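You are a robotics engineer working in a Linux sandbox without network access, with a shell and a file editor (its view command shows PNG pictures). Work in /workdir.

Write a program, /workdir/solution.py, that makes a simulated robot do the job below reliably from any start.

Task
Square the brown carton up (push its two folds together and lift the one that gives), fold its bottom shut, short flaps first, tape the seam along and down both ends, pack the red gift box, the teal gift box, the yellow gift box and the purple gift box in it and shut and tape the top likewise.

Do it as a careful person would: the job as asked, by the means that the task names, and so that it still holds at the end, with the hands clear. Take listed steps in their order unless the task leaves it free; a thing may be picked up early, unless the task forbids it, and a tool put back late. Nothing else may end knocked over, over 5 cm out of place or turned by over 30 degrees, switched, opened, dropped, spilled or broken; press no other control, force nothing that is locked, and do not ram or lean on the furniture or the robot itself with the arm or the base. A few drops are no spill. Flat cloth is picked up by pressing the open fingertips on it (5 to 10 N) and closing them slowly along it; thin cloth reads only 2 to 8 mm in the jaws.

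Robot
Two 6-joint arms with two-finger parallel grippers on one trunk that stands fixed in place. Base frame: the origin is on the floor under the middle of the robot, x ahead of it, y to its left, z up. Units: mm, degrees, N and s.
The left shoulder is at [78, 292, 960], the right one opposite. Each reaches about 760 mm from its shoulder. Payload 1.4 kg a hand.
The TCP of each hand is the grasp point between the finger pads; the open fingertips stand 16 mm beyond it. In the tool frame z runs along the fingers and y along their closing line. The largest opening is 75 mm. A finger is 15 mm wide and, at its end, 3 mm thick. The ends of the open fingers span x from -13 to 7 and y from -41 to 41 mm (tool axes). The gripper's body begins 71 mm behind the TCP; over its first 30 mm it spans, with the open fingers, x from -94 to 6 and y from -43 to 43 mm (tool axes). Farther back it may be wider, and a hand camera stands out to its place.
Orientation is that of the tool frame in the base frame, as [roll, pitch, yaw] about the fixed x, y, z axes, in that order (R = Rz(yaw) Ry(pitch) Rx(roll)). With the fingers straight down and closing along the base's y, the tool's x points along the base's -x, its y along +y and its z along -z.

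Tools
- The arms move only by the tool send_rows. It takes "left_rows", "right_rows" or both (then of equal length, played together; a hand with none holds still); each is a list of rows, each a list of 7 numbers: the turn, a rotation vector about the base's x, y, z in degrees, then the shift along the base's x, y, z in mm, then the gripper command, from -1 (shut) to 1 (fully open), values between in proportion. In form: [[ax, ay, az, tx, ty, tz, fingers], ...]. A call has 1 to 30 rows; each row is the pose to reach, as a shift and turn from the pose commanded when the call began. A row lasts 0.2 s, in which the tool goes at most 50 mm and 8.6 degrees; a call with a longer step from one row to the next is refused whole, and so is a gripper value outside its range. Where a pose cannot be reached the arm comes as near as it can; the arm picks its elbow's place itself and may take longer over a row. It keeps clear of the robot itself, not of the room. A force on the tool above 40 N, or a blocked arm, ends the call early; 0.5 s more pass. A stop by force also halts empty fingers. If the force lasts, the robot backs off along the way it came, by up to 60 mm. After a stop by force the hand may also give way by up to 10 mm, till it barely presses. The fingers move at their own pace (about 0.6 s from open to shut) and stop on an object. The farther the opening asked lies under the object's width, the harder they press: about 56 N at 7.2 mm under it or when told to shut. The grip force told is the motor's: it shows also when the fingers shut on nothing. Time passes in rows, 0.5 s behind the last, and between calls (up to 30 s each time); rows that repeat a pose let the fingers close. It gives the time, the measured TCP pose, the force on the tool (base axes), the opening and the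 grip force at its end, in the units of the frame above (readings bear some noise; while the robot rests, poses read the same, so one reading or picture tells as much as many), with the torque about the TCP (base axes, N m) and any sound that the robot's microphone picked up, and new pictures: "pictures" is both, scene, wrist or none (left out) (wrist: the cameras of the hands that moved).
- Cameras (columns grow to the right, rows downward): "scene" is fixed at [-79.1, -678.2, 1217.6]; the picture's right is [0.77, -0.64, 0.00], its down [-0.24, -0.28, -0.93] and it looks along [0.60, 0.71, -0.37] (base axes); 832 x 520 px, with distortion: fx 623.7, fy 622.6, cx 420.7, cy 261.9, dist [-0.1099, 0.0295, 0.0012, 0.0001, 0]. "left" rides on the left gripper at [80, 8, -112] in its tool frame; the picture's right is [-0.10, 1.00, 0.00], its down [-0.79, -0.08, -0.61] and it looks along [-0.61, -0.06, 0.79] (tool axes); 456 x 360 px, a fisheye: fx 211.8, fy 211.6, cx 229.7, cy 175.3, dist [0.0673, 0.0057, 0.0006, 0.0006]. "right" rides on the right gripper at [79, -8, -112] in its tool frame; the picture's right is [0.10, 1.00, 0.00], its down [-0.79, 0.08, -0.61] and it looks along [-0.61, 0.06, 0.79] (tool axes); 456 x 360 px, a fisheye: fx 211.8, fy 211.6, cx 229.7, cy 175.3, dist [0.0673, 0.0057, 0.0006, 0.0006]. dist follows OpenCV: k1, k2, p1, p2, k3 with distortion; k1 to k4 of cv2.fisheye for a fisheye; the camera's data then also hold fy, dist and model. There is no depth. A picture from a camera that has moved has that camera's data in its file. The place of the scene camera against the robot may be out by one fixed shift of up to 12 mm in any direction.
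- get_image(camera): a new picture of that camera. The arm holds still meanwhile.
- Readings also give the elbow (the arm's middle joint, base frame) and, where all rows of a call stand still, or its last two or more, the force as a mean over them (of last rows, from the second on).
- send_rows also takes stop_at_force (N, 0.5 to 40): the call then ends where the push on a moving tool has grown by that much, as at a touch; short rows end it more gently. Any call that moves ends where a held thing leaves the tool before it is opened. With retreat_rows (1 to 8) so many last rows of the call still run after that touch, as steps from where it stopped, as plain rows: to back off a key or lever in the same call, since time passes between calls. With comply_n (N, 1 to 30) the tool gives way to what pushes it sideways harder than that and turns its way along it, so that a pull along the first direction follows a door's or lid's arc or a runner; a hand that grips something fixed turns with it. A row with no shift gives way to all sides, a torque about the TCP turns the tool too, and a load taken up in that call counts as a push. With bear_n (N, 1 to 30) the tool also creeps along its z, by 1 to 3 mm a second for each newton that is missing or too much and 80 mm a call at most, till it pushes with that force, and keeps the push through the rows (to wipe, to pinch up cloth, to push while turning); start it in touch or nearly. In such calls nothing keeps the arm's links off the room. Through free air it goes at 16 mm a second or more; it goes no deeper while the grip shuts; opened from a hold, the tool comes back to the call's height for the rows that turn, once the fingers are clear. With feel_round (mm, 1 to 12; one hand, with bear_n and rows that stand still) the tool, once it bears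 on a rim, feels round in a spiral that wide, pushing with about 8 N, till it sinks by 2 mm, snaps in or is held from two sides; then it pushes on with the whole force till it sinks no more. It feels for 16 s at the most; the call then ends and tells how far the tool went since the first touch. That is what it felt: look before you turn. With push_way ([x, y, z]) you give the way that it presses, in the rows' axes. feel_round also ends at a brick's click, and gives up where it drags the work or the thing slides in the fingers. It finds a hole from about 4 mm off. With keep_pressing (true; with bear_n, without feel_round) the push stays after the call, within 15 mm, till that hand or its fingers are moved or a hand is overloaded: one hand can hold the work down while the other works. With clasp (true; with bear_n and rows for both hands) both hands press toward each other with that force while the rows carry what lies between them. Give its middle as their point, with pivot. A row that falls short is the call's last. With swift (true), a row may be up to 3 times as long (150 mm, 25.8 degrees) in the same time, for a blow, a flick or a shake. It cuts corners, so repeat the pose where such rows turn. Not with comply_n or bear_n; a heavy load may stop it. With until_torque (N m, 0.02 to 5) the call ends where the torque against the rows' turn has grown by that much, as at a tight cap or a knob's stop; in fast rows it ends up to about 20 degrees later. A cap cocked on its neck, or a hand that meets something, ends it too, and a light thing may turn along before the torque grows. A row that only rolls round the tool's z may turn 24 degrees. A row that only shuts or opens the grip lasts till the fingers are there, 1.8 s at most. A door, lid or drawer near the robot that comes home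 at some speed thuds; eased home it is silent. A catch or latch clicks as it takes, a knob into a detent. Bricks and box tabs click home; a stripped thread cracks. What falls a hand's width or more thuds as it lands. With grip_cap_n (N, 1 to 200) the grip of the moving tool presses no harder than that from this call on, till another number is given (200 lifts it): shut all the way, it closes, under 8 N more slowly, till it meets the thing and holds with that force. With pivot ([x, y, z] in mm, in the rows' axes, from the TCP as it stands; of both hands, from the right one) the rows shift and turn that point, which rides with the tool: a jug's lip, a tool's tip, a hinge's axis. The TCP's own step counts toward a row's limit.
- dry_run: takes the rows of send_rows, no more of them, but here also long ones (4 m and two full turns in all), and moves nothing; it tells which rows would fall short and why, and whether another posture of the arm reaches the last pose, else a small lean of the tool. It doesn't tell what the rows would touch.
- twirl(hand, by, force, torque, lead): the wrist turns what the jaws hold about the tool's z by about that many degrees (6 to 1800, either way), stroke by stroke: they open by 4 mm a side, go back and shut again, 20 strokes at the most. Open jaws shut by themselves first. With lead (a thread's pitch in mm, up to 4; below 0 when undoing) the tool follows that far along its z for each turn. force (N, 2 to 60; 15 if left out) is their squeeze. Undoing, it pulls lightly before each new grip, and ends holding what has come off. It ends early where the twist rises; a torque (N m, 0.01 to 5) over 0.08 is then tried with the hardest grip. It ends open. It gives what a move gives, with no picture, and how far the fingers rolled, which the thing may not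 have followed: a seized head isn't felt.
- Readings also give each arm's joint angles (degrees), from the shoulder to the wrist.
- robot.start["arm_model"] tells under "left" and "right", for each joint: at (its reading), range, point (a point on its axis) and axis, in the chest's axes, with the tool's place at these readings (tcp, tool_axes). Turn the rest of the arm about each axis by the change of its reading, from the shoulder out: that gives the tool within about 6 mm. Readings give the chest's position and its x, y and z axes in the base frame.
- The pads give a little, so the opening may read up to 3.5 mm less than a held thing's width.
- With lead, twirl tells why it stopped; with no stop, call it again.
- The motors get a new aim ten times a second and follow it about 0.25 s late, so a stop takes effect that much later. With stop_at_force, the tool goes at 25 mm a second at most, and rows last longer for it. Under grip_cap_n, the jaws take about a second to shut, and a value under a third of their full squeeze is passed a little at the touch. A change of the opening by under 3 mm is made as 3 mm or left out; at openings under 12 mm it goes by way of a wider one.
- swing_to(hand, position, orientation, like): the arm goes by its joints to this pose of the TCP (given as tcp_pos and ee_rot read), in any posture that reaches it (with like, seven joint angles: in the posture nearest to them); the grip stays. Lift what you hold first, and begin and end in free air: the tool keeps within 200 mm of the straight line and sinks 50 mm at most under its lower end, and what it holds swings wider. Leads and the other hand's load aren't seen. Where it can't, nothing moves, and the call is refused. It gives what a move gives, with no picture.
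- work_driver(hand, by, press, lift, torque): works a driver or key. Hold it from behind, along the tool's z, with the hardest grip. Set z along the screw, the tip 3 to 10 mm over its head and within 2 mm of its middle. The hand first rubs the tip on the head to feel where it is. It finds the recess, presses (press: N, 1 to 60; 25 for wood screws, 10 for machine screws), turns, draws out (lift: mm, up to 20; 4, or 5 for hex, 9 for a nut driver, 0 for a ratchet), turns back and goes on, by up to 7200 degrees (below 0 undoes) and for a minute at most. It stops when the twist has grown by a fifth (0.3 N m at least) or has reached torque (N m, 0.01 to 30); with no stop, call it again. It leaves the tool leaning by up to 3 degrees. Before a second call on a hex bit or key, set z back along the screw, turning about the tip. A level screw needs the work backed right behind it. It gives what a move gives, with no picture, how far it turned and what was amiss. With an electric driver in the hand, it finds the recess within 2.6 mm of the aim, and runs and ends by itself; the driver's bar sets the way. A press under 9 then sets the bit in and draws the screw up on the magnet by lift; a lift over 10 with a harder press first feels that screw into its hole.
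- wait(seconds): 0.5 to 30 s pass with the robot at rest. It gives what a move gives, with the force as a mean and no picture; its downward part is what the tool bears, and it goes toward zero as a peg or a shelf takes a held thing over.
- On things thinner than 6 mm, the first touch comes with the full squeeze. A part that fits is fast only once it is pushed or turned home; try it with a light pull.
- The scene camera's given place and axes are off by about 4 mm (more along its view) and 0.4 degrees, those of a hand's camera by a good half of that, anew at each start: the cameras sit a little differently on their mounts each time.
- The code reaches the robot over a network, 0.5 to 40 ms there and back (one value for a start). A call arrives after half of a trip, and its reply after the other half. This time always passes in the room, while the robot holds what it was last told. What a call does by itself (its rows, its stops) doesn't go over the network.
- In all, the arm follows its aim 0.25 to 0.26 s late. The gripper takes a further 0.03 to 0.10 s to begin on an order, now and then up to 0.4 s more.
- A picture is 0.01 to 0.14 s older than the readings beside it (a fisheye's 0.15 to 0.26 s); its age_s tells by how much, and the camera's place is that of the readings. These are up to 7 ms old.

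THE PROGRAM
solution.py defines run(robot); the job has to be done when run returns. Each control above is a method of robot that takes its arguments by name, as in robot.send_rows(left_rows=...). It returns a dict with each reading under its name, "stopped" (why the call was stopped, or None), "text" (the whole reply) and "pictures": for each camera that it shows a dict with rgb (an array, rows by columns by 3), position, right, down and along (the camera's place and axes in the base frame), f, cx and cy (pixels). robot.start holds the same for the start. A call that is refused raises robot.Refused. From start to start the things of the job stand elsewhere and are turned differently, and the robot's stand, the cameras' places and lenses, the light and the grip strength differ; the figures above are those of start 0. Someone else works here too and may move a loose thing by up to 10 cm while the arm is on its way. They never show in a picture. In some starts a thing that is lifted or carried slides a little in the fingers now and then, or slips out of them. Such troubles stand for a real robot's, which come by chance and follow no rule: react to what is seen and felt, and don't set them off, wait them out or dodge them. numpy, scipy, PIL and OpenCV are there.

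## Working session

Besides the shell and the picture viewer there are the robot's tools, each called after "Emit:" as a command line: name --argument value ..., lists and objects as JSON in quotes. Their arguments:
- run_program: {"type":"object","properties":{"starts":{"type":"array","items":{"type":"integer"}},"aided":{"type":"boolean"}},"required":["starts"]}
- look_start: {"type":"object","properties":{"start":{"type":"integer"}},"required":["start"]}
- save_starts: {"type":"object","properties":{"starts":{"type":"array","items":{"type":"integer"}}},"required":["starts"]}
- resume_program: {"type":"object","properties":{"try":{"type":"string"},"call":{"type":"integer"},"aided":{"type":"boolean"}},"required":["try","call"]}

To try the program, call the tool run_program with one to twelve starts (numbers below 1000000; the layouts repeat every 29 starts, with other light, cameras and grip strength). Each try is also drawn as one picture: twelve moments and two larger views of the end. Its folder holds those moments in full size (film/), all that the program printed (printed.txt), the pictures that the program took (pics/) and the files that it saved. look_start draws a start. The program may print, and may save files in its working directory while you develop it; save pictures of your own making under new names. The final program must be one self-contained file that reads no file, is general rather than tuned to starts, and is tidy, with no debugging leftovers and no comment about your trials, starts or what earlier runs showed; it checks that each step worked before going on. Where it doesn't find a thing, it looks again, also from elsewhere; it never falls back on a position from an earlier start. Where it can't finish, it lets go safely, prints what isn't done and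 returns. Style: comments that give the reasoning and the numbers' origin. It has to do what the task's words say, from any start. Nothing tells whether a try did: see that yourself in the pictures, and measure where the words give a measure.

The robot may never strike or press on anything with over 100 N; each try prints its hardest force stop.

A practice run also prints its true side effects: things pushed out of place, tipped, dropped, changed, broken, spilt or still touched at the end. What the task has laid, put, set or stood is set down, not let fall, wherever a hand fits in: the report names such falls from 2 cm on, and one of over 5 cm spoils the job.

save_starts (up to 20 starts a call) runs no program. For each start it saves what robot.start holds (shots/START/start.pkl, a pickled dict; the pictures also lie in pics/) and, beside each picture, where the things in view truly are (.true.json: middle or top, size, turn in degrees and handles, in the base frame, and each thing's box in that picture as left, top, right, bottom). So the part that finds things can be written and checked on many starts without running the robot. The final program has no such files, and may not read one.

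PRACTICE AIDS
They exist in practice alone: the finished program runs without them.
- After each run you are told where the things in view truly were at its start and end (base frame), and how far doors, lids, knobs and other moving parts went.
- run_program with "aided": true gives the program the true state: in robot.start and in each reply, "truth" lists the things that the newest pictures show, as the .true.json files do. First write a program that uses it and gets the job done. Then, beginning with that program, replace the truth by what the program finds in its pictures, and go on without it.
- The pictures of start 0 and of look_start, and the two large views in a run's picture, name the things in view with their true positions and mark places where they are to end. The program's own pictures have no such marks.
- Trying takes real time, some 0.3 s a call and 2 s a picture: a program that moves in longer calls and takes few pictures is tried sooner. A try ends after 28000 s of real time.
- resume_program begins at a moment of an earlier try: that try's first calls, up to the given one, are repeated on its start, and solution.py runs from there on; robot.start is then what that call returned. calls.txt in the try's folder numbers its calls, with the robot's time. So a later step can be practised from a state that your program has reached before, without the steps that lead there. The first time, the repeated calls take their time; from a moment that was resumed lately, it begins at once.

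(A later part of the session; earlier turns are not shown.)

Emit:
run_program --starts '[58,59,60,61,64,65]' --aided true

```text
start 58: the program ran to its end; ended at 127 s after 66 calls; force stops 0; side effects: none; picture: runs/076_start58/film.png
truly, at the start (base frame, mm): brown carton middle [458.0, -33.0, 742.0], turned -75.0 degrees; red gift box middle [521.0, 204.0, 786.0], turned 104.0 degrees; brown carton inside top [415.0, -45.0, 818.0], turned -75.0 degrees; teal gift box middle [502.0, 303.0, 786.0], turned 97.0 degrees; yellow gift box middle [422.0, 186.0, 786.0], turned 99.0 degrees; purple gift box middle [404.0, 285.0, 786.0], turned 106.0 degrees; brown carton left bottom flap middle [366.0, -21.0, 748.0], turned to 0.0 degrees (shut 90.0, open 0.0); brown carton front bottom flap middle [372.0, -56.0, 742.0], turned to 0.0 degrees (shut 90.0, open 0.0); gift board middle [462.0, 244.0, 744.0], turned 101.0 degrees; brown carton left wall middle [448.0, 1.0, 748.0], turned to 2.0 degrees (shut 90.0, open 0.0); brown carton back bottom flap middle [411.0, -201.0, 751.0], turned to 0.0 degrees (shut 90.0, open 0.0); brown carton right bottom flap middle [424.0, -234.0, 744.0], turned to -0.0 degrees (shut 90.0, open 0.0); brown carton back wall middle [497.0, -177.0, 751.0], turned to 178.0 degrees (shut 90.0, open 0.0); brown carton left top flap middle [530.0, 23.0, 748.0], turned to 0.0 degrees (shut 90.0, open 0.0); brown carton front top flap middle [543.0, -10.0, 742.0], turned to 0.0 degrees (shut 90.0, open 0.0); brown carton right wall middle [506.0, -212.0, 744.0], turned to 2.0 degrees (shut 90.0, open 0.0)
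truly, at the end (base frame, mm): red gift box middle [521.0, 204.0, 786.0], turned 104.0 degrees; brown carton inside top [412.0, -22.0, 818.0], turned -76.0 degrees; teal gift box middle [502.0, 303.0, 786.0], turned 97.0 degrees; yellow gift box middle [422.0, 186.0, 786.0], turned 99.0 degrees; purple gift box middle [404.0, 285.0, 786.0], turned 106.0 degrees; brown carton front bottom flap middle [369.0, -33.0, 742.0], turned to 0.0 degrees (shut 90.0, open 0.0); brown carton left bottom flap middle [364.0, 2.0, 748.0], turned to 0.0 degrees (shut 90.0, open 0.0); brown carton back bottom flap middle [406.0, -178.0, 751.0], turned to 0.0 degrees (shut 90.0, open 0.0); brown carton right bottom flap middle [418.0, -211.0, 744.0], turned to -0.0 degrees (shut 90.0, open 0.0); gift board middle [462.0, 244.0, 744.0], turned 101.0 degrees; brown carton left wall middle [447.0, 23.0, 748.0], turned to 2.0 degrees (shut 90.0, open 0.0); brown carton back wall middle [492.0, -156.0, 751.0], turned to 178.0 degrees (shut 90.0, open 0.0); brown carton right wall middle [500.0, -190.0, 744.0], turned to 2.0 degrees (shut 90.0, open 0.0); brown carton left top flap middle [529.0, 44.0, 748.0], turned to 0.0 degrees (shut 90.0, open 0.0); brown carton back top flap middle [578.0, -134.0, 751.0], turned to 0.0 degrees (shut 90.0, open 0.0); brown carton right top flap middle [583.0, -169.0, 744.0], turned to -0.0 degrees (shut 90.0, open 0.0)
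truly, parts that move: brown carton left bottom flap turns from 90 (shut) to 0 (open) degrees: 0 at the start, 0 to 0 on the way, 0 at the end; brown carton front bottom flap turns from 90 (shut) to 0 (open) degrees: 0 at the start, 0 to 0 on the way, 0 at the end; brown carton left wall turns from 90 (shut) to 0 (open) degrees: 2 at the start, 2 to 2 on the way, 2 at the end; brown carton back bottom flap turns from 90 (shut) to 0 (open) degrees: 0 at the start, 0 to 0 on the way, 0 at the end; brown carton right bottom flap turns from 90 (shut) to 0 (open) degrees: -0 at the start, -0 to -0 on the way, -0 at the end; brown carton back wall turns from 90 (shut) to 0 (open) degrees: 178 at the start, 178 to 178 on the way, 178 at the end; brown carton left top flap turns from 90 (shut) to 0 (open) degrees: 0 at the start, 0 to 0 on the way, 0 at the end; brown carton front top flap turns from 90 (shut) to 0 (open) degrees: 0 at the start, 0 to 0 on the way, 0 at the end

start 59: the program ran to its end; ended at 1037 s after 582 calls; force stops 0; side effects: none; picture: runs/076_start59/film.png
truly, at the start (base frame, mm): red gift box middle [492.0, 91.0, 786.0], turned 94.0 degrees; brown carton inside top [473.0, -152.0, 818.0], turned -78.0 degrees; teal gift box middle [490.0, 191.0, 786.0], turned 87.0 degrees; yellow gift box middle [392.0, 89.0, 786.0], turned 89.0 degrees; purple gift box middle [390.0, 189.0, 786.0], turned 96.0 degrees; gift board middle [441.0, 140.0, 744.0], turned 91.0 degrees; brown carton left bottom flap middle [426.0, -126.0, 748.0], turned to 0.0 degrees (shut 90.0, open 0.0); brown carton front bottom flap middle [430.0, -161.0, 742.0], turned to 0.0 degrees (shut 90.0, open 0.0); brown carton left wall middle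 [509.0, -108.0, 748.0], turned to 2.0 degrees (shut 90.0, open 0.0); brown carton back bottom flap middle [462.0, -308.0, 751.0], turned to 0.0 degrees (shut 90.0, open 0.0); brown carton left top flap middle [592.0, -90.0, 748.0], turned to 0.0 degrees (shut 90.0, open 0.0); brown carton back wall middle [548.0, -289.0, 751.0], turned to 178.0 degrees (shut 90.0, open 0.0); brown carton front top flap middle [603.0, -123.0, 742.0], turned to 0.0 degrees (shut 90.0, open 0.0)
truly, at the end (base frame, mm): brown carton middle [536.0, -114.0, 792.0], turned -51.0 degrees; brown carton left top flap middle [429.0, -105.0, 839.0], turned to 90.0 degrees (shut 90.0, open 0.0); brown carton back top flap middle [445.0, -185.0, 843.0], turned to 90.2 degrees (shut 90.0, open 0.0); brown carton left wall middle [405.0, -75.0, 792.0], turned to 91.0 degrees (shut 90.0, open 0.0); brown carton back wall middle [416.0, -209.0, 792.0], turned to 89.0 degrees (shut 90.0, open 0.0); brown carton front top flap middle [507.0, -138.0, 843.0], turned to 90.3 degrees (shut 90.0, open 0.0); brown carton right top flap middle [523.0, -218.0, 838.0], turned to 91.6 degrees (shut 90.0, open 0.0); gift board middle [441.0, 140.0, 744.0], turned 91.0 degrees; brown carton right wall middle [547.0, -248.0, 792.0], turned to 91.0 degrees (shut 90.0, open 0.0)
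truly, parts that move: brown carton left bottom flap turns from 90 (shut) to 0 (open) degrees: 0 at the start, 0 to 151.5 on the way, 89.7 at the end; brown carton front bottom flap turns from 90 (shut) to 0 (open) degrees: 0 at the start, -0.5 to 90.4 on the way, 90 at the end; brown carton left wall turns from 90 (shut) to 0 (open) degrees: 2 at the start, 2 to 135 on the way, 91 at the end; brown carton back bottom flap turns from 90 (shut) to 0 (open) degrees: 0 at the start, -11.9 to 90.4 on the way, 90 at the end; brown carton left top flap turns from 90 (shut) to 0 (open) degrees: 0 at the start, 0 to 102.9 on the way, 90 at the end; brown carton back wall turns from 90 (shut) to 0 (open) degrees: 178 at the start, 45 to 178 on the way, 89 at the end; brown carton front top flap turns from 90 (shut) to 0 (open) degrees: 0 at the start, -11.5 to 90.4 on the way, 90.3 at the end; brown carton back top flap turns from 90 (shut) to 0 (open) degrees: 0 at the start, 0 to 90.3 on the way, 90.2 at the end

start 60: the program ran to its end; ended at 441 s after 250 calls; force stops 0; side effects: carton back bottom is still touched; tape gun is still touched; picture: runs/076_start60/film.png
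truly, at the start (base frame, mm): brown carton middle [497.0, -145.0, 742.0], turned -74.0 degrees; red gift box middle [536.0, 93.0, 786.0], turned 101.0 degrees; brown carton inside top [454.0, -157.0, 818.0], turned -74.0 degrees; teal gift box middle [521.0, 191.0, 786.0], turned 94.0 degrees; yellow gift box middle [437.0, 78.0, 786.0], turned 96.0 degrees; purple gift box middle [422.0, 177.0, 786.0], turned 103.0 degrees; brown carton left bottom flap middle [406.0, -135.0, 748.0], turned to 0.0 degrees (shut 90.0, open 0.0); brown carton front bottom flap middle [412.0, -170.0, 742.0], turned to 0.0 degrees (shut 90.0, open 0.0); brown carton left wall middle [487.0, -111.0, 748.0], turned to 2.0 degrees (shut 90.0, open 0.0); gift board middle [479.0, 135.0, 744.0], turned 98.0 degrees; brown carton back bottom flap middle [454.0, -314.0, 751.0], turned to 0.0 degrees (shut 90.0, open 0.0); brown carton left top flap middle [569.0, -87.0, 748.0], turned to 0.0 degrees (shut 90.0, open 0.0); brown carton front top flap middle [583.0, -120.0, 742.0], turned to 0.0 degrees (shut 90.0, open 0.0); brown carton back wall middle [539.0, -289.0, 751.0], turned to 178.0 degrees (shut 90.0, open 0.0); brown carton right bottom flap middle [467.0, -346.0, 744.0], turned to -0.0 degrees (shut 90.0, open 0.0); brown carton back top flap middle [624.0, -264.0, 751.0], turned to 0.0 degrees (shut 90.0, open 0.0)
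truly, at the end (base frame, mm): brown carton middle [393.0, -195.0, 866.0], turned -53.0 degrees; red gift box middle [536.0, 93.0, 786.0], turned 101.0 degrees; brown carton inside top [455.0, -148.0, 911.0], turned -53.0 degrees; teal gift box middle [521.0, 191.0, 786.0], turned 94.0 degrees; yellow gift box middle [437.0, 78.0, 786.0], turned 96.0 degrees; purple gift box middle [422.0, 177.0, 786.0], turned 103.0 degrees; brown carton left bottom flap middle [410.0, -87.0, 911.0], turned to 93.8 degrees (shut 90.0, open 0.0); red tape gun middle [334.0, -2.0, 1026.0], turned -58.0 degrees; brown carton back bottom flap middle [483.0, -121.0, 917.0], turned to 90.4 degrees (shut 90.0, open 0.0); brown carton left wall middle [386.0, -57.0, 866.0], turned to 91.7 degrees (shut 90.0, open 0.0); brown carton back wall middle [513.0, -98.0, 866.0], turned to 88.3 degrees (shut 90.0, open 0.0); brown carton front bottom flap middle [424.0, -172.0, 917.0], turned to 90.4 degrees (shut 90.0, open 0.0); brown carton left top flap middle [386.0, -57.0, 781.0], turned to 0.0 degrees (shut 90.0, open 0.0); brown carton right bottom flap middle [497.0, -206.0, 912.0], turned to 91.3 degrees (shut 90.0, open 0.0); brown carton back top flap middle [513.0, -99.0, 778.0], turned to 1.1 degrees (shut 90.0, open 0.0); brown carton right wall middle [521.0, -236.0, 867.0], turned to 91.7 degrees (shut 90.0, open 0.0)
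truly, parts that move: brown carton left bottom flap turns from 90 (shut) to 0 (open) degrees: 0 at the start, 0 to 155.1 on the way, 93.8 at the end; brown carton front bottom flap turns from 90 (shut) to 0 (open) degrees: 0 at the start, -0.5 to 90.4 on the way, 90.4 at the end; brown carton left wall turns from 90 (shut) to 0 (open) degrees: 2 at the start, 2 to 135 on the way, 91.7 at the end; brown carton back bottom flap turns from 90 (shut) to 0 (open) degrees: 0 at the start, -12.1 to 90.5 on the way, 90.4 at the end; brown carton left top flap turns from 90 (shut) to 0 (open) degrees: 0 at the start, 0 to 0 on the way, 0 at the end; brown carton front top flap turns from 90 (shut) to 0 (open) degrees: 0 at the start, -4.1 to 1.1 on the way, 1.1 at the end; brown carton back wall turns from 90 (shut) to 0 (open) degrees: 178 at the start, 45 to 178 on the way, 88.3 at the end; brown carton right bottom flap turns from 90 (shut) to 0 (open) degrees: -0 at the start, -0.8 to 147.3 on the way, 91.3 at the end

start 61: the program ran to its end; ended at 142 s after 79 calls; force stops 0; side effects: none; picture: runs/076_start61/film.png
truly, at the start (base frame, mm): red gift box middle [584.0, 84.0, 786.0], turned 92.0 degrees; brown carton inside top [432.0, -124.0, 818.0], turned -106.0 degrees; teal gift box middle [586.0, 184.0, 786.0], turned 84.0 degrees; yellow gift box middle [484.0, 86.0, 786.0], turned 86.0 degrees; purple gift box middle [486.0, 186.0, 786.0], turned 94.0 degrees; brown carton left bottom flap middle [403.0, -78.0, 748.0], turned to 0.0 degrees (shut 90.0, open 0.0); brown carton front bottom flap middle [389.0, -111.0, 742.0], turned to 0.0 degrees (shut 90.0, open 0.0); brown carton back bottom flap middle [347.0, -255.0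, 751.0], turned to 0.0 degrees (shut 90.0, open 0.0); brown carton left wall middle [484.0, -103.0, 748.0], turned to 2.0 degrees (shut 90.0, open 0.0); gift board middle [535.0, 135.0, 744.0], turned 88.0 degrees; brown carton right bottom flap middle [340.0, -290.0, 744.0], turned to -0.0 degrees (shut 90.0, open 0.0); brown carton back wall middle [432.0, -280.0, 751.0], turned to 178.0 degrees (shut 90.0, open 0.0); brown carton right wall middle [422.0, -314.0, 744.0], turned to 2.0 degrees (shut 90.0, open 0.0); brown carton left top flap middle [566.0, -127.0, 748.0], turned to 0.0 degrees (shut 90.0, open 0.0); brown carton back top flap middle [517.0, -305.0, 751.0], turned to 0.0 degrees (shut 90.0, open 0.0); brown carton right top flap middle [503.0, -338.0, 744.0], turned to -0.0 degrees (shut 90.0, open 0.0)
truly, at the end (base frame, mm): red gift box middle [584.0, 84.0, 786.0], turned 92.0 degrees; brown carton inside top [452.0, -98.0, 819.0], turned -105.0 degrees; teal gift box middle [586.0, 184.0, 786.0], turned 84.0 degrees; yellow gift box middle [484.0, 86.0, 786.0], turned 86.0 degrees; purple gift box middle [486.0, 186.0, 786.0], turned 94.0 degrees; brown carton back bottom flap middle [370.0, -231.0, 751.0], turned to 0.3 degrees (shut 90.0, open 0.0); brown carton front bottom flap middle [409.0, -86.0, 742.0], turned to -0.0 degrees (shut 90.0, open 0.0); brown carton left bottom flap middle [422.0, -53.0, 748.0], turned to 0.4 degrees (shut 90.0, open 0.0); brown carton right bottom flap middle [365.0, -266.0, 744.0], turned to -0.1 degrees (shut 90.0, open 0.0); brown carton back wall middle [456.0, -254.0, 751.0], turned to 178.0 degrees (shut 90.0, open 0.0); brown carton left wall middle [504.0, -75.0, 748.0], turned to 2.0 degrees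 (shut 90.0, open 0.0); brown carton right wall middle [447.0, -288.0, 744.0], turned to 2.0 degrees (shut 90.0, open 0.0); gift board middle [535.0, 135.0, 744.0], turned 88.0 degrees; brown carton back top flap middle [542.0, -277.0, 751.0], turned to 0.0 degrees (shut 90.0, open 0.0); brown carton left top flap middle [586.0, -97.0, 748.0], turned to -0.1 degrees (shut 90.0, open 0.0); brown carton right top flap middle [529.0, -310.0, 745.0], turned to 0.3 degrees (shut 90.0, open 0.0)
truly, parts that move: brown carton left bottom flap turns from 90 (shut) to 0 (open) degrees: 0 at the start, 0 to 0.6 on the way, 0.4 at the end; brown carton front bottom flap turns from 90 (shut) to 0 (open) degrees: 0 at the start, -0.1 to 0.1 on the way, -0 at the end; brown carton back bottom flap turns from 90 (shut) to 0 (open) degrees: 0 at the start, 0 to 0.3 on the way, 0.3 at the end; brown carton left wall turns from 90 (shut) to 0 (open) degrees: 2 at the start, 2 to 2 on the way, 2 at the end; brown carton right bottom flap turns from 90 (shut) to 0 (open) degrees: -0 at the start, -0.1 to -0 on the way, -0.1 at the end; brown carton back wall turns from 90 (shut) to 0 (open) degrees: 178 at the start, 178 to 178 on the way, 178 at the end; brown carton right wall turns from 90 (shut) to 0 (open) degrees: 2 at the start, 2 to 2 on the way, 2 at the end; brown carton left top flap turns from 90 (shut) to 0 (open) degrees: 0 at the start, -0.1 to 0 on the way, -0.1 at the end

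start 64: the program ran to its end; ended at 129 s after 67 calls; force stops 0; side effects: none; picture: runs/076_start64/film.png
truly, at the start (base frame, mm): red gift box middle [530.0, 226.0, 786.0], turned 163.0 degrees; brown carton inside top [446.0, -85.0, 818.0], turned -101.0 degrees; teal gift box middle [436.0, 260.0, 786.0], turned 156.0 degrees; yellow gift box middle [496.0, 132.0, 786.0], turned 158.0 degrees; purple gift box middle [402.0, 166.0, 786.0], turned 165.0 degrees; brown carton front bottom flap middle [402.0, -77.0, 742.0], turned to 0.0 degrees (shut 90.0, open 0.0); brown carton left bottom flap middle [413.0, -43.0, 748.0], turned to 0.0 degrees (shut 90.0, open 0.0); brown carton back bottom flap middle [375.0, -224.0, 751.0], turned to 0.0 degrees (shut 90.0, open 0.0); gift board middle [466.0, 196.0, 744.0], turned 160.0 degrees; brown carton left wall middle [496.0, -59.0, 748.0], turned to 2.0 degrees (shut 90.0, open 0.0); brown carton back wall middle [462.0, -241.0, 751.0], turned to 178.0 degrees (shut 90.0, open 0.0); brown carton left top flap middle [580.0, -75.0, 748.0], turned to 0.0 degrees (shut 90.0, open 0.0); brown carton front top flap middle [577.0, -110.0, 742.0], turned to 0.0 degrees (shut 90.0, open 0.0); brown carton back top flap middle [549.0, -257.0, 751.0], turned to 0.0 degrees (shut 90.0, open 0.0)
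truly, at the end (base frame, mm): red gift box middle [530.0, 226.0, 786.0], turned 163.0 degrees; brown carton inside top [452.0, -69.0, 819.0], turned -102.0 degrees; teal gift box middle [436.0, 260.0, 786.0], turned 156.0 degrees; yellow gift box middle [496.0, 132.0, 786.0], turned 158.0 degrees; purple gift box middle [402.0, 166.0, 786.0], turned 165.0 degrees; brown carton back bottom flap middle [377.0, -206.0, 751.0], turned to 0.0 degrees (shut 90.0, open 0.0); brown carton front bottom flap middle [408.0, -60.0, 742.0], turned to -0.1 degrees (shut 90.0, open 0.0); brown carton left bottom flap middle [420.0, -26.0, 748.0], turned to 0.4 degrees (shut 90.0, open 0.0); gift board middle [466.0, 196.0, 744.0], turned 160.0 degrees; brown carton back wall middle [464.0, -225.0, 751.0], turned to 178.0 degrees (shut 90.0, open 0.0); brown carton left wall middle [503.0, -44.0, 748.0], turned to 2.0 degrees (shut 90.0, open 0.0); brown carton back top flap middle [551.0, -244.0, 751.0], turned to 0.0 degrees (shut 90.0, open 0.0); brown carton front top flap middle [582.0, -97.0, 742.0], turned to 0.0 degrees (shut 90.0, open 0.0); brown carton left top flap middle [586.0, -62.0, 748.0], turned to 0.0 degrees (shut 90.0, open 0.0)
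truly, parts that move: brown carton front bottom flap turns from 90 (shut) to 0 (open) degrees: 0 at the start, -0.1 to 0 on the way, -0.1 at the end; brown carton left bottom flap turns from 90 (shut) to 0 (open) degrees: 0 at the start, 0 to 0.4 on the way, 0.4 at the end; brown carton back bottom flap turns from 90 (shut) to 0 (open) degrees: 0 at the start, 0 to 0 on the way, 0 at the end; brown carton left wall turns from 90 (shut) to 0 (open) degrees: 2 at the start, 2 to 2 on the way, 2 at the end; brown carton back wall turns from 90 (shut) to 0 (open) degrees: 178 at the start, 178 to 178 on the way, 178 at the end; brown carton left top flap turns from 90 (shut) to 0 (open) degrees: 0 at the start, 0 to 0 on the way, 0 at the end; brown carton front top flap turns from 90 (shut) to 0 (open) degrees: 0 at the start, 0 to 0 on the way, 0 at the end; brown carton back top flap turns from 90 (shut) to 0 (open) degrees: 0 at the start, 0 to 0 on the way, 0 at the end

start 65: the program ran to its end; ended at 840 s after 490 calls; force stops 0; side effects: carton back top is still touched; carton front top is still touched; picture: runs/076_start65/film.png
truly, at the start (base frame, mm): brown carton middle [430.0, -137.0, 742.0], turned -68.0 degrees; red gift box middle [430.0, 166.0, 786.0], turned -82.0 degrees; brown carton inside top [388.0, -154.0, 818.0], turned -68.0 degrees; teal gift box middle [439.0, 66.0, 786.0], turned -89.0 degrees; yellow gift box middle [530.0, 174.0, 786.0], turned -87.0 degrees; purple gift box middle [538.0, 74.0, 786.0], turned -80.0 degrees; brown carton left bottom flap middle [338.0, -136.0, 748.0], turned to 0.0 degrees (shut 90.0, open 0.0); brown carton front bottom flap middle [347.0, -170.0, 742.0], turned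 to 0.0 degrees (shut 90.0, open 0.0); brown carton left wall middle [417.0, -104.0, 748.0], turned to 2.0 degrees (shut 90.0, open 0.0); brown carton back bottom flap middle [403.0, -309.0, 751.0], turned to 0.0 degrees (shut 90.0, open 0.0); gift board middle [484.0, 120.0, 744.0], turned -85.0 degrees; brown carton left top flap middle [495.0, -73.0, 748.0], turned to 0.0 degrees (shut 90.0, open 0.0); brown carton back wall middle [486.0, -276.0, 751.0], turned to 178.0 degrees (shut 90.0, open 0.0); brown carton right bottom flap middle [420.0, -340.0, 744.0], turned to -0.0 degrees (shut 90.0, open 0.0); brown carton front top flap middle [512.0, -104.0, 742.0], turned to 0.0 degrees (shut 90.0, open 0.0); brown carton right wall middle [499.0, -309.0, 744.0], turned to 2.0 degrees (shut 90.0, open 0.0)
truly, at the end (base frame, mm): brown carton middle [530.0, -121.0, 792.0], turned -52.0 degrees; brown carton back top flap middle [434.0, -195.0, 862.0], turned to 60.2 degrees (shut 90.0, open 0.0); brown carton front top flap middle [500.0, -144.0, 852.0], turned to 77.0 degrees (shut 90.0, open 0.0); brown carton right top flap middle [514.0, -226.0, 839.0], turned to 89.9 degrees (shut 90.0, open 0.0); brown carton left top flap middle [424.0, -110.0, 840.0], turned to 88.9 degrees (shut 90.0, open 0.0); brown carton back wall middle [408.0, -215.0, 792.0], turned to 90.1 degrees (shut 90.0, open 0.0); brown carton right wall middle [537.0, -257.0, 792.0], turned to 89.9 degrees (shut 90.0, open 0.0); brown carton back bottom flap middle [438.0, -192.0, 742.0], turned to 90.0 degrees (shut 90.0, open 0.0); brown carton left wall middle [400.0, -80.0, 792.0], turned to 89.9 degrees (shut 90.0, open 0.0); carton leaflet middle [764.0, -150.0, 873.0], turned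 -94.0 degrees; gift board middle [484.0, 120.0, 744.0], turned -85.0 degrees; red tape gun middle [518.0, -584.0, 777.0], turned 32.0 degrees; tape board middle [500.0, -562.0, 744.0], turned -98.0 degrees
truly, parts that move: brown carton left bottom flap turns from 90 (shut) to 0 (open) degrees: 0 at the start, 0 to 152.3 on the way, 89.7 at the end; brown carton front bottom flap turns from 90 (shut) to 0 (open) degrees: 0 at the start, -0.8 to 90.5 on the way, 90 at the end; brown carton left wall turns from 90 (shut) to 0 (open) degrees: 2 at the start, 2 to 135 on the way, 89.9 at the end; brown carton back bottom flap turns from 90 (shut) to 0 (open) degrees: 0 at the start, -13.6 to 90.5 on the way, 90 at the end; brown carton left top flap turns from 90 (shut) to 0 (open) degrees: 0 at the start, -0.3 to 103 on the way, 88.9 at the end; brown carton back wall turns from 90 (shut) to 0 (open) degrees: 178 at the start, 45 to 178 on the way, 90.1 at the end; brown carton right bottom flap turns from 90 (shut) to 0 (open) degrees: -0 at the start, -4.4 to 149.4 on the way, 89.7 at the end; brown carton front top flap turns from 90 (shut) to 0 (open) degrees: 0 at the start, -11 to 85.2 on the way, 77 at the end
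```

```bash
cd /workdir; for r in $(ls -d runs/076*); do echo $r $(stat -c '%y' $r/solution.py $r/say.txt | cut -c12-19) $(tail -1 $r/calls.txt); grep "TROUBLE\|CUT" $r/say.txt; grep "^== " $r/say.txt | tail -1; done
```

```text
runs/076_start58 06:27:19 06:29:35 66 127.3 s get_image
TROUBLE the carton is not to be seen
== open
runs/076_start59 06:26:32 06:51:17 582 1037.0 s wait
== home
runs/076_start60 06:26:40 06:37:14 250 441.2 s get_image
TROUBLE something is in the right hand's way
== off
runs/076_start61 06:27:21 06:29:58 79 142.0 s get_image
TROUBLE the carton is not to be seen
== open
runs/076_start64 06:26:34 06:28:54 67 128.5 s get_image
TROUBLE the carton is not to be seen
== open
runs/076_start65 06:26:40 06:47:37 490 839.8 s get_image
CUT stopped in row 4 (left hand): the arm was blocked (hand on something outside); the commanded pose is now the measured one None
TROUBLE a move was cut short: stopped in row 4 (left hand): the arm was blocked (hand on something outside); the commanded pose is now the measured one
== top
```

```bash
cd /workdir; for s in 58 61 64 59; do echo "#### $s"; grep -A19 "^== open" runs/076_start$s/say.txt | grep -v "^search\|locate\|^check\|^travel\|^choose"| cut -c1-150; grep "^flat" runs/076_start$s/say.txt | cut -c1-30;  grep "   err" runs/076_start$s/say.txt | head -1| cut -c1-50; done
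```

```text
#### 58
== open
43 79s l(-77,48,95) e(-2,1,1) F(0,0,-1) o0 r(198,60,-12) e(1,3,0) F(0,-1,0) o75  
sight [ 0.   0.1 -0.1  2.9  2.4 -1.6] [ 0.1  0.   0.1 -0.3 -1.5  0.8] [ 0.   0.  -0.1  0.   0.   0.   0.   0. ] 91 167
46 80s l(-77,20,92) e(-2,1,-1) F(0,0,0) o0 r(199,41,-13) e(2,4,-1) F(-1,-1,0) o75  
47 82s l(-75,20,93) e(0,1,0) F(0,0,-1) o0 r(198,37,-11) e(1,-1,0) F(-1,-1,0) o75  
48 83s l(-74,4,94) e(1,1,0) F(0,0,-1) o0 r(197,2,-11) e(0,1,1) F(-1,-1,0) o75  
49 85s l(-75,1,76) e(0,-3,3) F(0,0,0) o0 r(196,-2,-11) e(-1,3,0) F(-1,-2,0) o75  
50 88s l(-73,-7,77) e(2,-4,5) F(0,-9,-1) o0  
51 91s r(167,-2,-13) e(-10,4,-1) F(-2,-2,0) o75  
52 95s r(153,63,-11) e(-5,-2,1) F(0,1,0) o75  
      (474,-84,746)y-76 RW=2 t0
54 101s r(-47,115,-10) e(-5,-3,2) F(0,-1,0) o75  
55 110s  
      (474,-84,746)y-76 RW=2 t0
57 115s r(131,94,-13) e(-4,-1,-1) F(0,-1,0) o75  
58 117s l(-77,40,93) e(-2,-7,-1) F(0,1,1) o0 r(170,134,-1) e(-5,-8,0) F(1,2,0) o75  
59 123s l(-333,179,83) e(3,1,-1) F(0,-2,0) o75 r(182,89,-3) e(190,-89,-178) F(1,1,0) o75  
flat [0.2 3.8 0.3] red [-1.5  
   err [ 25.8 -47.9  69.9] 89.9 corner 2.0
#### 61
== open
56 95s l(-77,51,90) e(-2,3,-3) F(0,0,0) o0 r(198,61,-14) e(1,4,-2) F(-1,-2,0) o75  
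sight [-0.1  0.   0.   0.7  1.1  1.2] [-0.  -0.   0.1  0.1  2.5  0.3] [ 0.   0.  -0.3  0.   0.   0.   0.   0. ] 87 139
59 96s l(-78,22,92) e(-3,3,-1) F(0,0,-1) o0 r(197,40,-12) e(0,3,0) F(-1,-2,0) o75  
60 97s l(-75,18,94) e(0,-1,1) F(0,0,-1) o0 r(197,36,-11) e(0,-1,1) F(-1,-1,0) o75  
61 99s l(-74,3,95) e(1,-1,1) F(0,0,-1) o0 r(197,2,-13) e(0,0,-1) F(-1,-1,0) o75  
62 101s l(-72,4,73) e(3,1,1) F(0,-1,-1) o0 r(198,-4,-13) e(1,1,-1) F(-1,-2,0) o75  
63 105s l(-69,6,71) e(6,8,-1) F(0,-12,-3) o0  
64 107s r(183,-4,-13) e(6,2,-1) F(-5,-3,-1) o75  
65 111s l(-69,-2,76) e(6,0,4) F(0,-11,-3) o0 r(157,63,-12) e(-1,-2,0) F(0,1,0) o75  
      (476,-182,746)y-105 RW=2 t0
67 116s r(-34,122,-8) e(0,-2,3) F(0,-1,0) o75  
68 125s  
      (476,-182,746)y-105 RW=2 t0
70 129s r(134,94,-11) e(-1,-1,0) F(0,0,0) o75  
71 131s l(-75,45,91) e(0,-2,-2) F(0,1,1) o0 r(175,139,-1) e(0,-3,1) F(0,0,0) o75  
72 138s l(-304,179,277) e(-1,0,-2) F(0,0,0) o75 r(188,96,-2) e(165,-84,-187) F(0,0,0) o75  
flat [-2.3 -1.1 -0.2] red [-0.
   err [-2.2  1.5  0.2] -0.0 corner 2.0
#### 64
== open
43 78s l(-75,51,91) e(0,3,-2) F(0,-1,-1) o0 r(196,59,-12) e(-1,1,-1) F(0,0,0) o75  
sight [-0.1  0.1 -0.   1.  -0.6 -1.2] [ 0.   0.   0.1 -2.  -0.1  0.4] [ 0.   0.  -0.1  0.   0.   0.   0.   0. ] 88 130
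46 79s l(-76,22,91) e(-1,3,-2) F(0,0,-1) o0 r(196,39,-13) e(-1,2,-2) F(-1,-1,0) o75  
47 80s l(-74,19,93) e(1,0,0) F(0,0,-1) o0  
48 82s l(-75,4,94) e(0,0,0) F(0,0,0) o0 r(197,1,-11) e(0,0,1) F(-1,-1,0) o75  
49 84s l(-75,3,74) e(0,-1,2) F(0,0,0) o0 r(197,-4,-12) e(0,1,0) F(-1,-1,0) o75  
50 87s l(-72,-5,78) e(3,-2,5) F(0,-10,-2) o0  
51 90s r(168,-5,-7) e(-9,1,5) F(-1,0,0) o75  
52 93s r(156,64,-11) e(-2,-1,1) F(0,1,0) o75  
      (480,-152,746)y-102 RW=2 t0
54 99s r(-41,115,-8) e(1,-3,4) F(-1,-1,0) o75  
55 109s  
      (480,-152,746)y-102 RW=2 t0
57 112s r(133,96,-11) e(-2,1,1) F(0,-1,0) o75  
58 115s l(-75,42,93) e(0,-5,0) F(0,1,1) o0 r(173,137,0) e(-2,-5,1) F(1,2,0) o75  
59 122s l(-255,294,35) e(50,116,-212) F(0,-1,-1) o75 r(186,92,-3) e(157,-86,-188) F(1,1,0) o75  
flat [-1.7 -1.1  0. ] red [-1.
   err [ 15.4 -47.3  62.1] 89.3 corner 2.0
#### 59
== open
81 129s l(-75,51,91) e(0,4,-2) F(1,-1,-1) o0 r(197,58,-9) e(0,0,3) F(0,0,0) o75  
sight [ 0.1  0.  -0.   1.  -1.3 -2.5] [-0.  -0.1  0.1  0.3 -0.2  1.5] [ 0.   0.  -0.2  0.   0.   0.   0.   0. ] 91 151
84 130s l(-72,23,92) e(3,4,-1) F(1,-1,-1) o0 r(199,40,-10) e(2,2,1) F(-1,-1,0) o75  
85 131s l(-76,18,93) e(-1,-1,0) F(1,0,-1) o0 r(196,37,-11) e(-1,0,0) F(-1,0,0) o75  
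86 133s l(-76,4,93) e(-1,0,0) F(0,0,-1) o0 r(198,3,-12) e(1,2,-1) F(-1,-1,0) o75  
87 135s l(-77,5,76) e(-2,1,3) F(0,-1,-1) o0 r(198,1,-13) e(1,6,-2) F(-1,-4,-1) o75  
88 138s l(-76,-2,77) e(-1,0,5) F(0,-10,-1) o0  
89 141s r(183,-4,-16) e(6,2,-4) F(-4,-3,0) o75  
90 145s r(171,57,-14) e(13,-8,-2) F(-3,2,0) o75  
      (483,-200,779)y-87 RW=24 t2
92 151s r(-40,117,-12) e(2,-2,-1) F(-2,-2,0) o75  
93 160s  
      (479,-88,806)y-87 RW=124 t0
95 165s r(130,97,-12) e(-5,2,0) F(0,-1,0) o75  
96 167s l(-77,40,93) e(-2,-8,0) F(0,1,1) o0 r(170,138,-3) e(-5,-4,-1) F(1,1,0) o75  
97 174s l(-403,179,168) e(-1,1,3) F(0,0,0) o75 r(184,92,-3) e(245,-86,-184) F(1,0,0) o75  
flat [-1.5  1.6  0.2] red [-1.
   err [-0.9  2.6  0.1] -0.1 corner 74.1
```

```bash
cd /workdir; cat > dev/t.sh <<'E'
#!/bin/sh
# t.sh run start n : tail of a log
grep -v "^search\|locate\|^check\|^travel\|^choose" /workdir/runs/$1_start$2/say.txt | sed 's/ [prty](-\?[0-9]*,-\?[0-9]*,-[0-9]*)[-0-9/]*//g; s/ [BFLR]BF=9[0-9]//g;s/ RW=9[0-2]//' | cut -c1-${4:-170} | tail -${3:-30}
E
chmod +x dev/t.sh; dev/t.sh 076 60 42; echo; dev/t.sh 076 65 26
```

```text
216 370s e(0,0,-8) F(0,-1,1) o22  
217 371s  
=== KEPT take at call 217
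== on
holder 55
218 378s r(229,-95,26) e(63,-95,46) F(0,0,0) o22  
219 381s e(2,-2,4) F(0,1,-1) o22  
220 384s l(-50,-3,76) e(0,-3,1) F(1,0,0) o75  
221 386s l(-49,-1,54) e(1,-1,-4) F(0,0,1) o75 e(1,-2,-4) F(0,0,1) o22  
222 387s l(-50,0,56) e(0,0,-2) F(0,0,1) o75 e(0,0,2) F(0,0,0) o22  
223 388s l(-49,1,60) e(1,1,2) F(0,0,1) o75  
224 392s l(-55,-1,12) e(-5,-1,2) F(1,0,-11) o50  
225 394s l(-54,-1,13) e(-4,-1,7) F(2,0,-15) o50 e(0,0,-1) F(-1,0,0) o22  
      BTF=2 t90
227 396s l(-54,-2,13) e(-4,-2,7) F(5,0,-17) o50 e(1,1,1) F(-6,-1,0) o22  rip
228 398s e(0,2,2) F(-6,0,1) o22  rip
      BTF=2 t90
slid 0.0
230 402s l(-54,0,12) e(-4,0,6) F(5,0,-17) o50 r(86,-1,18) e(-14,-1,-4) F(0,-1,1) o22  rip
231 406s r(71,-3,16) e(1,-3,-3) F(-1,1,-9) o22  rip
232 408s r(48,-2,16) e(3,-2,-3) F(-1,1,-9) o22  rip
      BTF=2 t90
press 7.2 14.7 -78.0 [[-0.75 -0.43 -0.51] [0.66 -0.43 -0.61]]
234 411s l(-49,0,62) e(1,0,2) F(1,0,0) o51  
235 417s l(-80,62,52) e(-2,4,2) F(1,-1,-1) o0  
236 419s l(-78,61,24) e(0,3,4) F(1,-1,-1) o0  
237 422s l(-76,60,12) e(2,2,6) F(1,-1,-16) o0  
      (454,-146,866)y-53 BTF=2 t90
239 425s r(-3,2,15) e(-8,2,-3) F(0,0,-7) o22  rip, rip
240 428s r(-40,0,15) e(-5,0,-3) F(0,0,-7) o22  rip, rip
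241 431s r(-65,0,15) e(0,0,-3) F(0,1,-7) o22  rip
242 434s r(-93,0,15) e(-3,0,-3) F(0,0,-6) o22  rip, rip
243 434s  
=== KEPT on at call 243
== off
244 438s e(5,-3,-3) F(0,0,0) o22  
      (454,-146,866)y-53 t90
246 439s e(3,-3,5) F(4,1,-1) o22  
slid 2.7
247 441s l(-79,58,12) e(2,0,6) F(-1,-1,-15) o0 r(-75,-27,13) e(51,-27,19) F(1,0,-1) o22  rip, snap
TROUBLE something is in the right hand's way
      (454,-146,866)y-53 t90

465 813s r(24,104,76) e(-1,1,1) F(0,0,1) o0  
466 815s r(22,87,63) e(-3,-9,-1) F(0,-1,-5) o0  
467 816s r(22,74,61) e(-3,-2,-1) F(0,-3,-5) o0  
      (469,-167,792)y-52 FTF=16 LTF=103 RTF=90 t90
469 818s r(22,54,53) e(-3,-1,0) F(0,-2,-5) o0  
      (469,-167,792)y-52 FTF=32 LTF=103 RTF=90 t90
471 820s r(22,30,29) e(-3,-5,-8) F(0,-3,-6) o0  
      (469,-167,792)y-52 FTF=65 LTF=103 RTF=90 t90
473 822s l(-96,-26,67) e(2,0,1) F(-1,0,1) o0  
474 827s l(-10,-107,111) e(-1,3,3) F(1,0,-1) o0 r(23,28,27) e(-2,-8,-9) F(0,-3,-6) o0  
sight [ 0.1 -0.   0.  -0.4  1.4  0.9] [ 0.   0.  -0.1 -0.1  0.   0.   0.4  2.6] 96 69
476 828s l(-9,-108,94) e(0,2,6) F(2,0,-1) o0  
477 829s l(-10,-106,75) e(-1,-4,0) F(1,0,-1) o0  
478 832s l(-12,-85,62) e(-2,10,-1) F(3,2,-7) o0  
479 833s l(-11,-67,58) e(-2,8,-3) F(2,2,-7) o0 r(22,25,25) e(-3,-11,-11) F(0,-3,-5) o0  
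      (468,-168,792)y-53 BTF=24 FTF=70 LTF=88 RTF=90 t90
481 834s l(-12,-50,47) e(-3,4,-5) F(2,2,-6) o0  
      (468,-168,792)y-53 BTF=39 FTF=71 LTF=88 RTF=90 t90
483 836s l(-10,-35,30) e(-1,1,-6) F(0,3,-7) o0 r(18,13,20) e(-7,-23,-16) F(0,-1,-5) o0  
      (468,-168,792)y-53 BTF=66 FTF=79 LTF=89 RTF=90 t90
485 838s l(-2,-35,32) e(7,-7,10) F(-1,2,-9) o0 r(19,14,14) e(-6,-13,-7) F(0,0,-7) o0 stopped in row 4 (left hand): the arm was blocked (hand on something outside); the co
CUT stopped in row 4 (left hand): the arm was blocked (hand on something outside); the commanded pose is now the measured one None
486 839s l(-13,-43,40) e(3,-3,3) F(-1,0,0) o0 r(25,9,28) e(-1,2,1) F(0,-1,0) o0  
487 840s l(-12,-44,42) e(4,-4,5) F(-1,1,0) o0 r(27,14,34) e(1,7,7) F(0,-1,-2) o0  
TROUBLE a move was cut short: stopped in row 4 (left hand): the arm was blocked (hand on something outside); the commanded pose is now the measured one
      (468,-168,792)y-52 BTF=60 FTF=77 LTF=89 RTF=90 t90
```

```bash
cd /workdir; cat > dev/end.py <<'E'
"end.py run start... : last pictures of tries side by side"
import sys,glob,cv2,numpy as np
rows=[]
for s in sys.argv[2:]:
    d=f'/workdir/runs/{sys.argv[1]}_start{s}/pics/'; ims=[]
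    for c in ('scene','right','left'):
        f=sorted(glob.glob(d+f'*_{c}.png'),key=lambda p:int(p.split('/')[-1].split('_')[0]))[-1]; im=cv2.imread(f); ims.append(cv2.resize(im,(im.shape[1]*360//im.shape[0],360)))
    rows.append(np.hstack(ims))
cv2.imwrite('/workdir/dev/z.png',np.vstack(rows))
E
python3 dev/end.py 076 60 65
```

```text
(no output)
```

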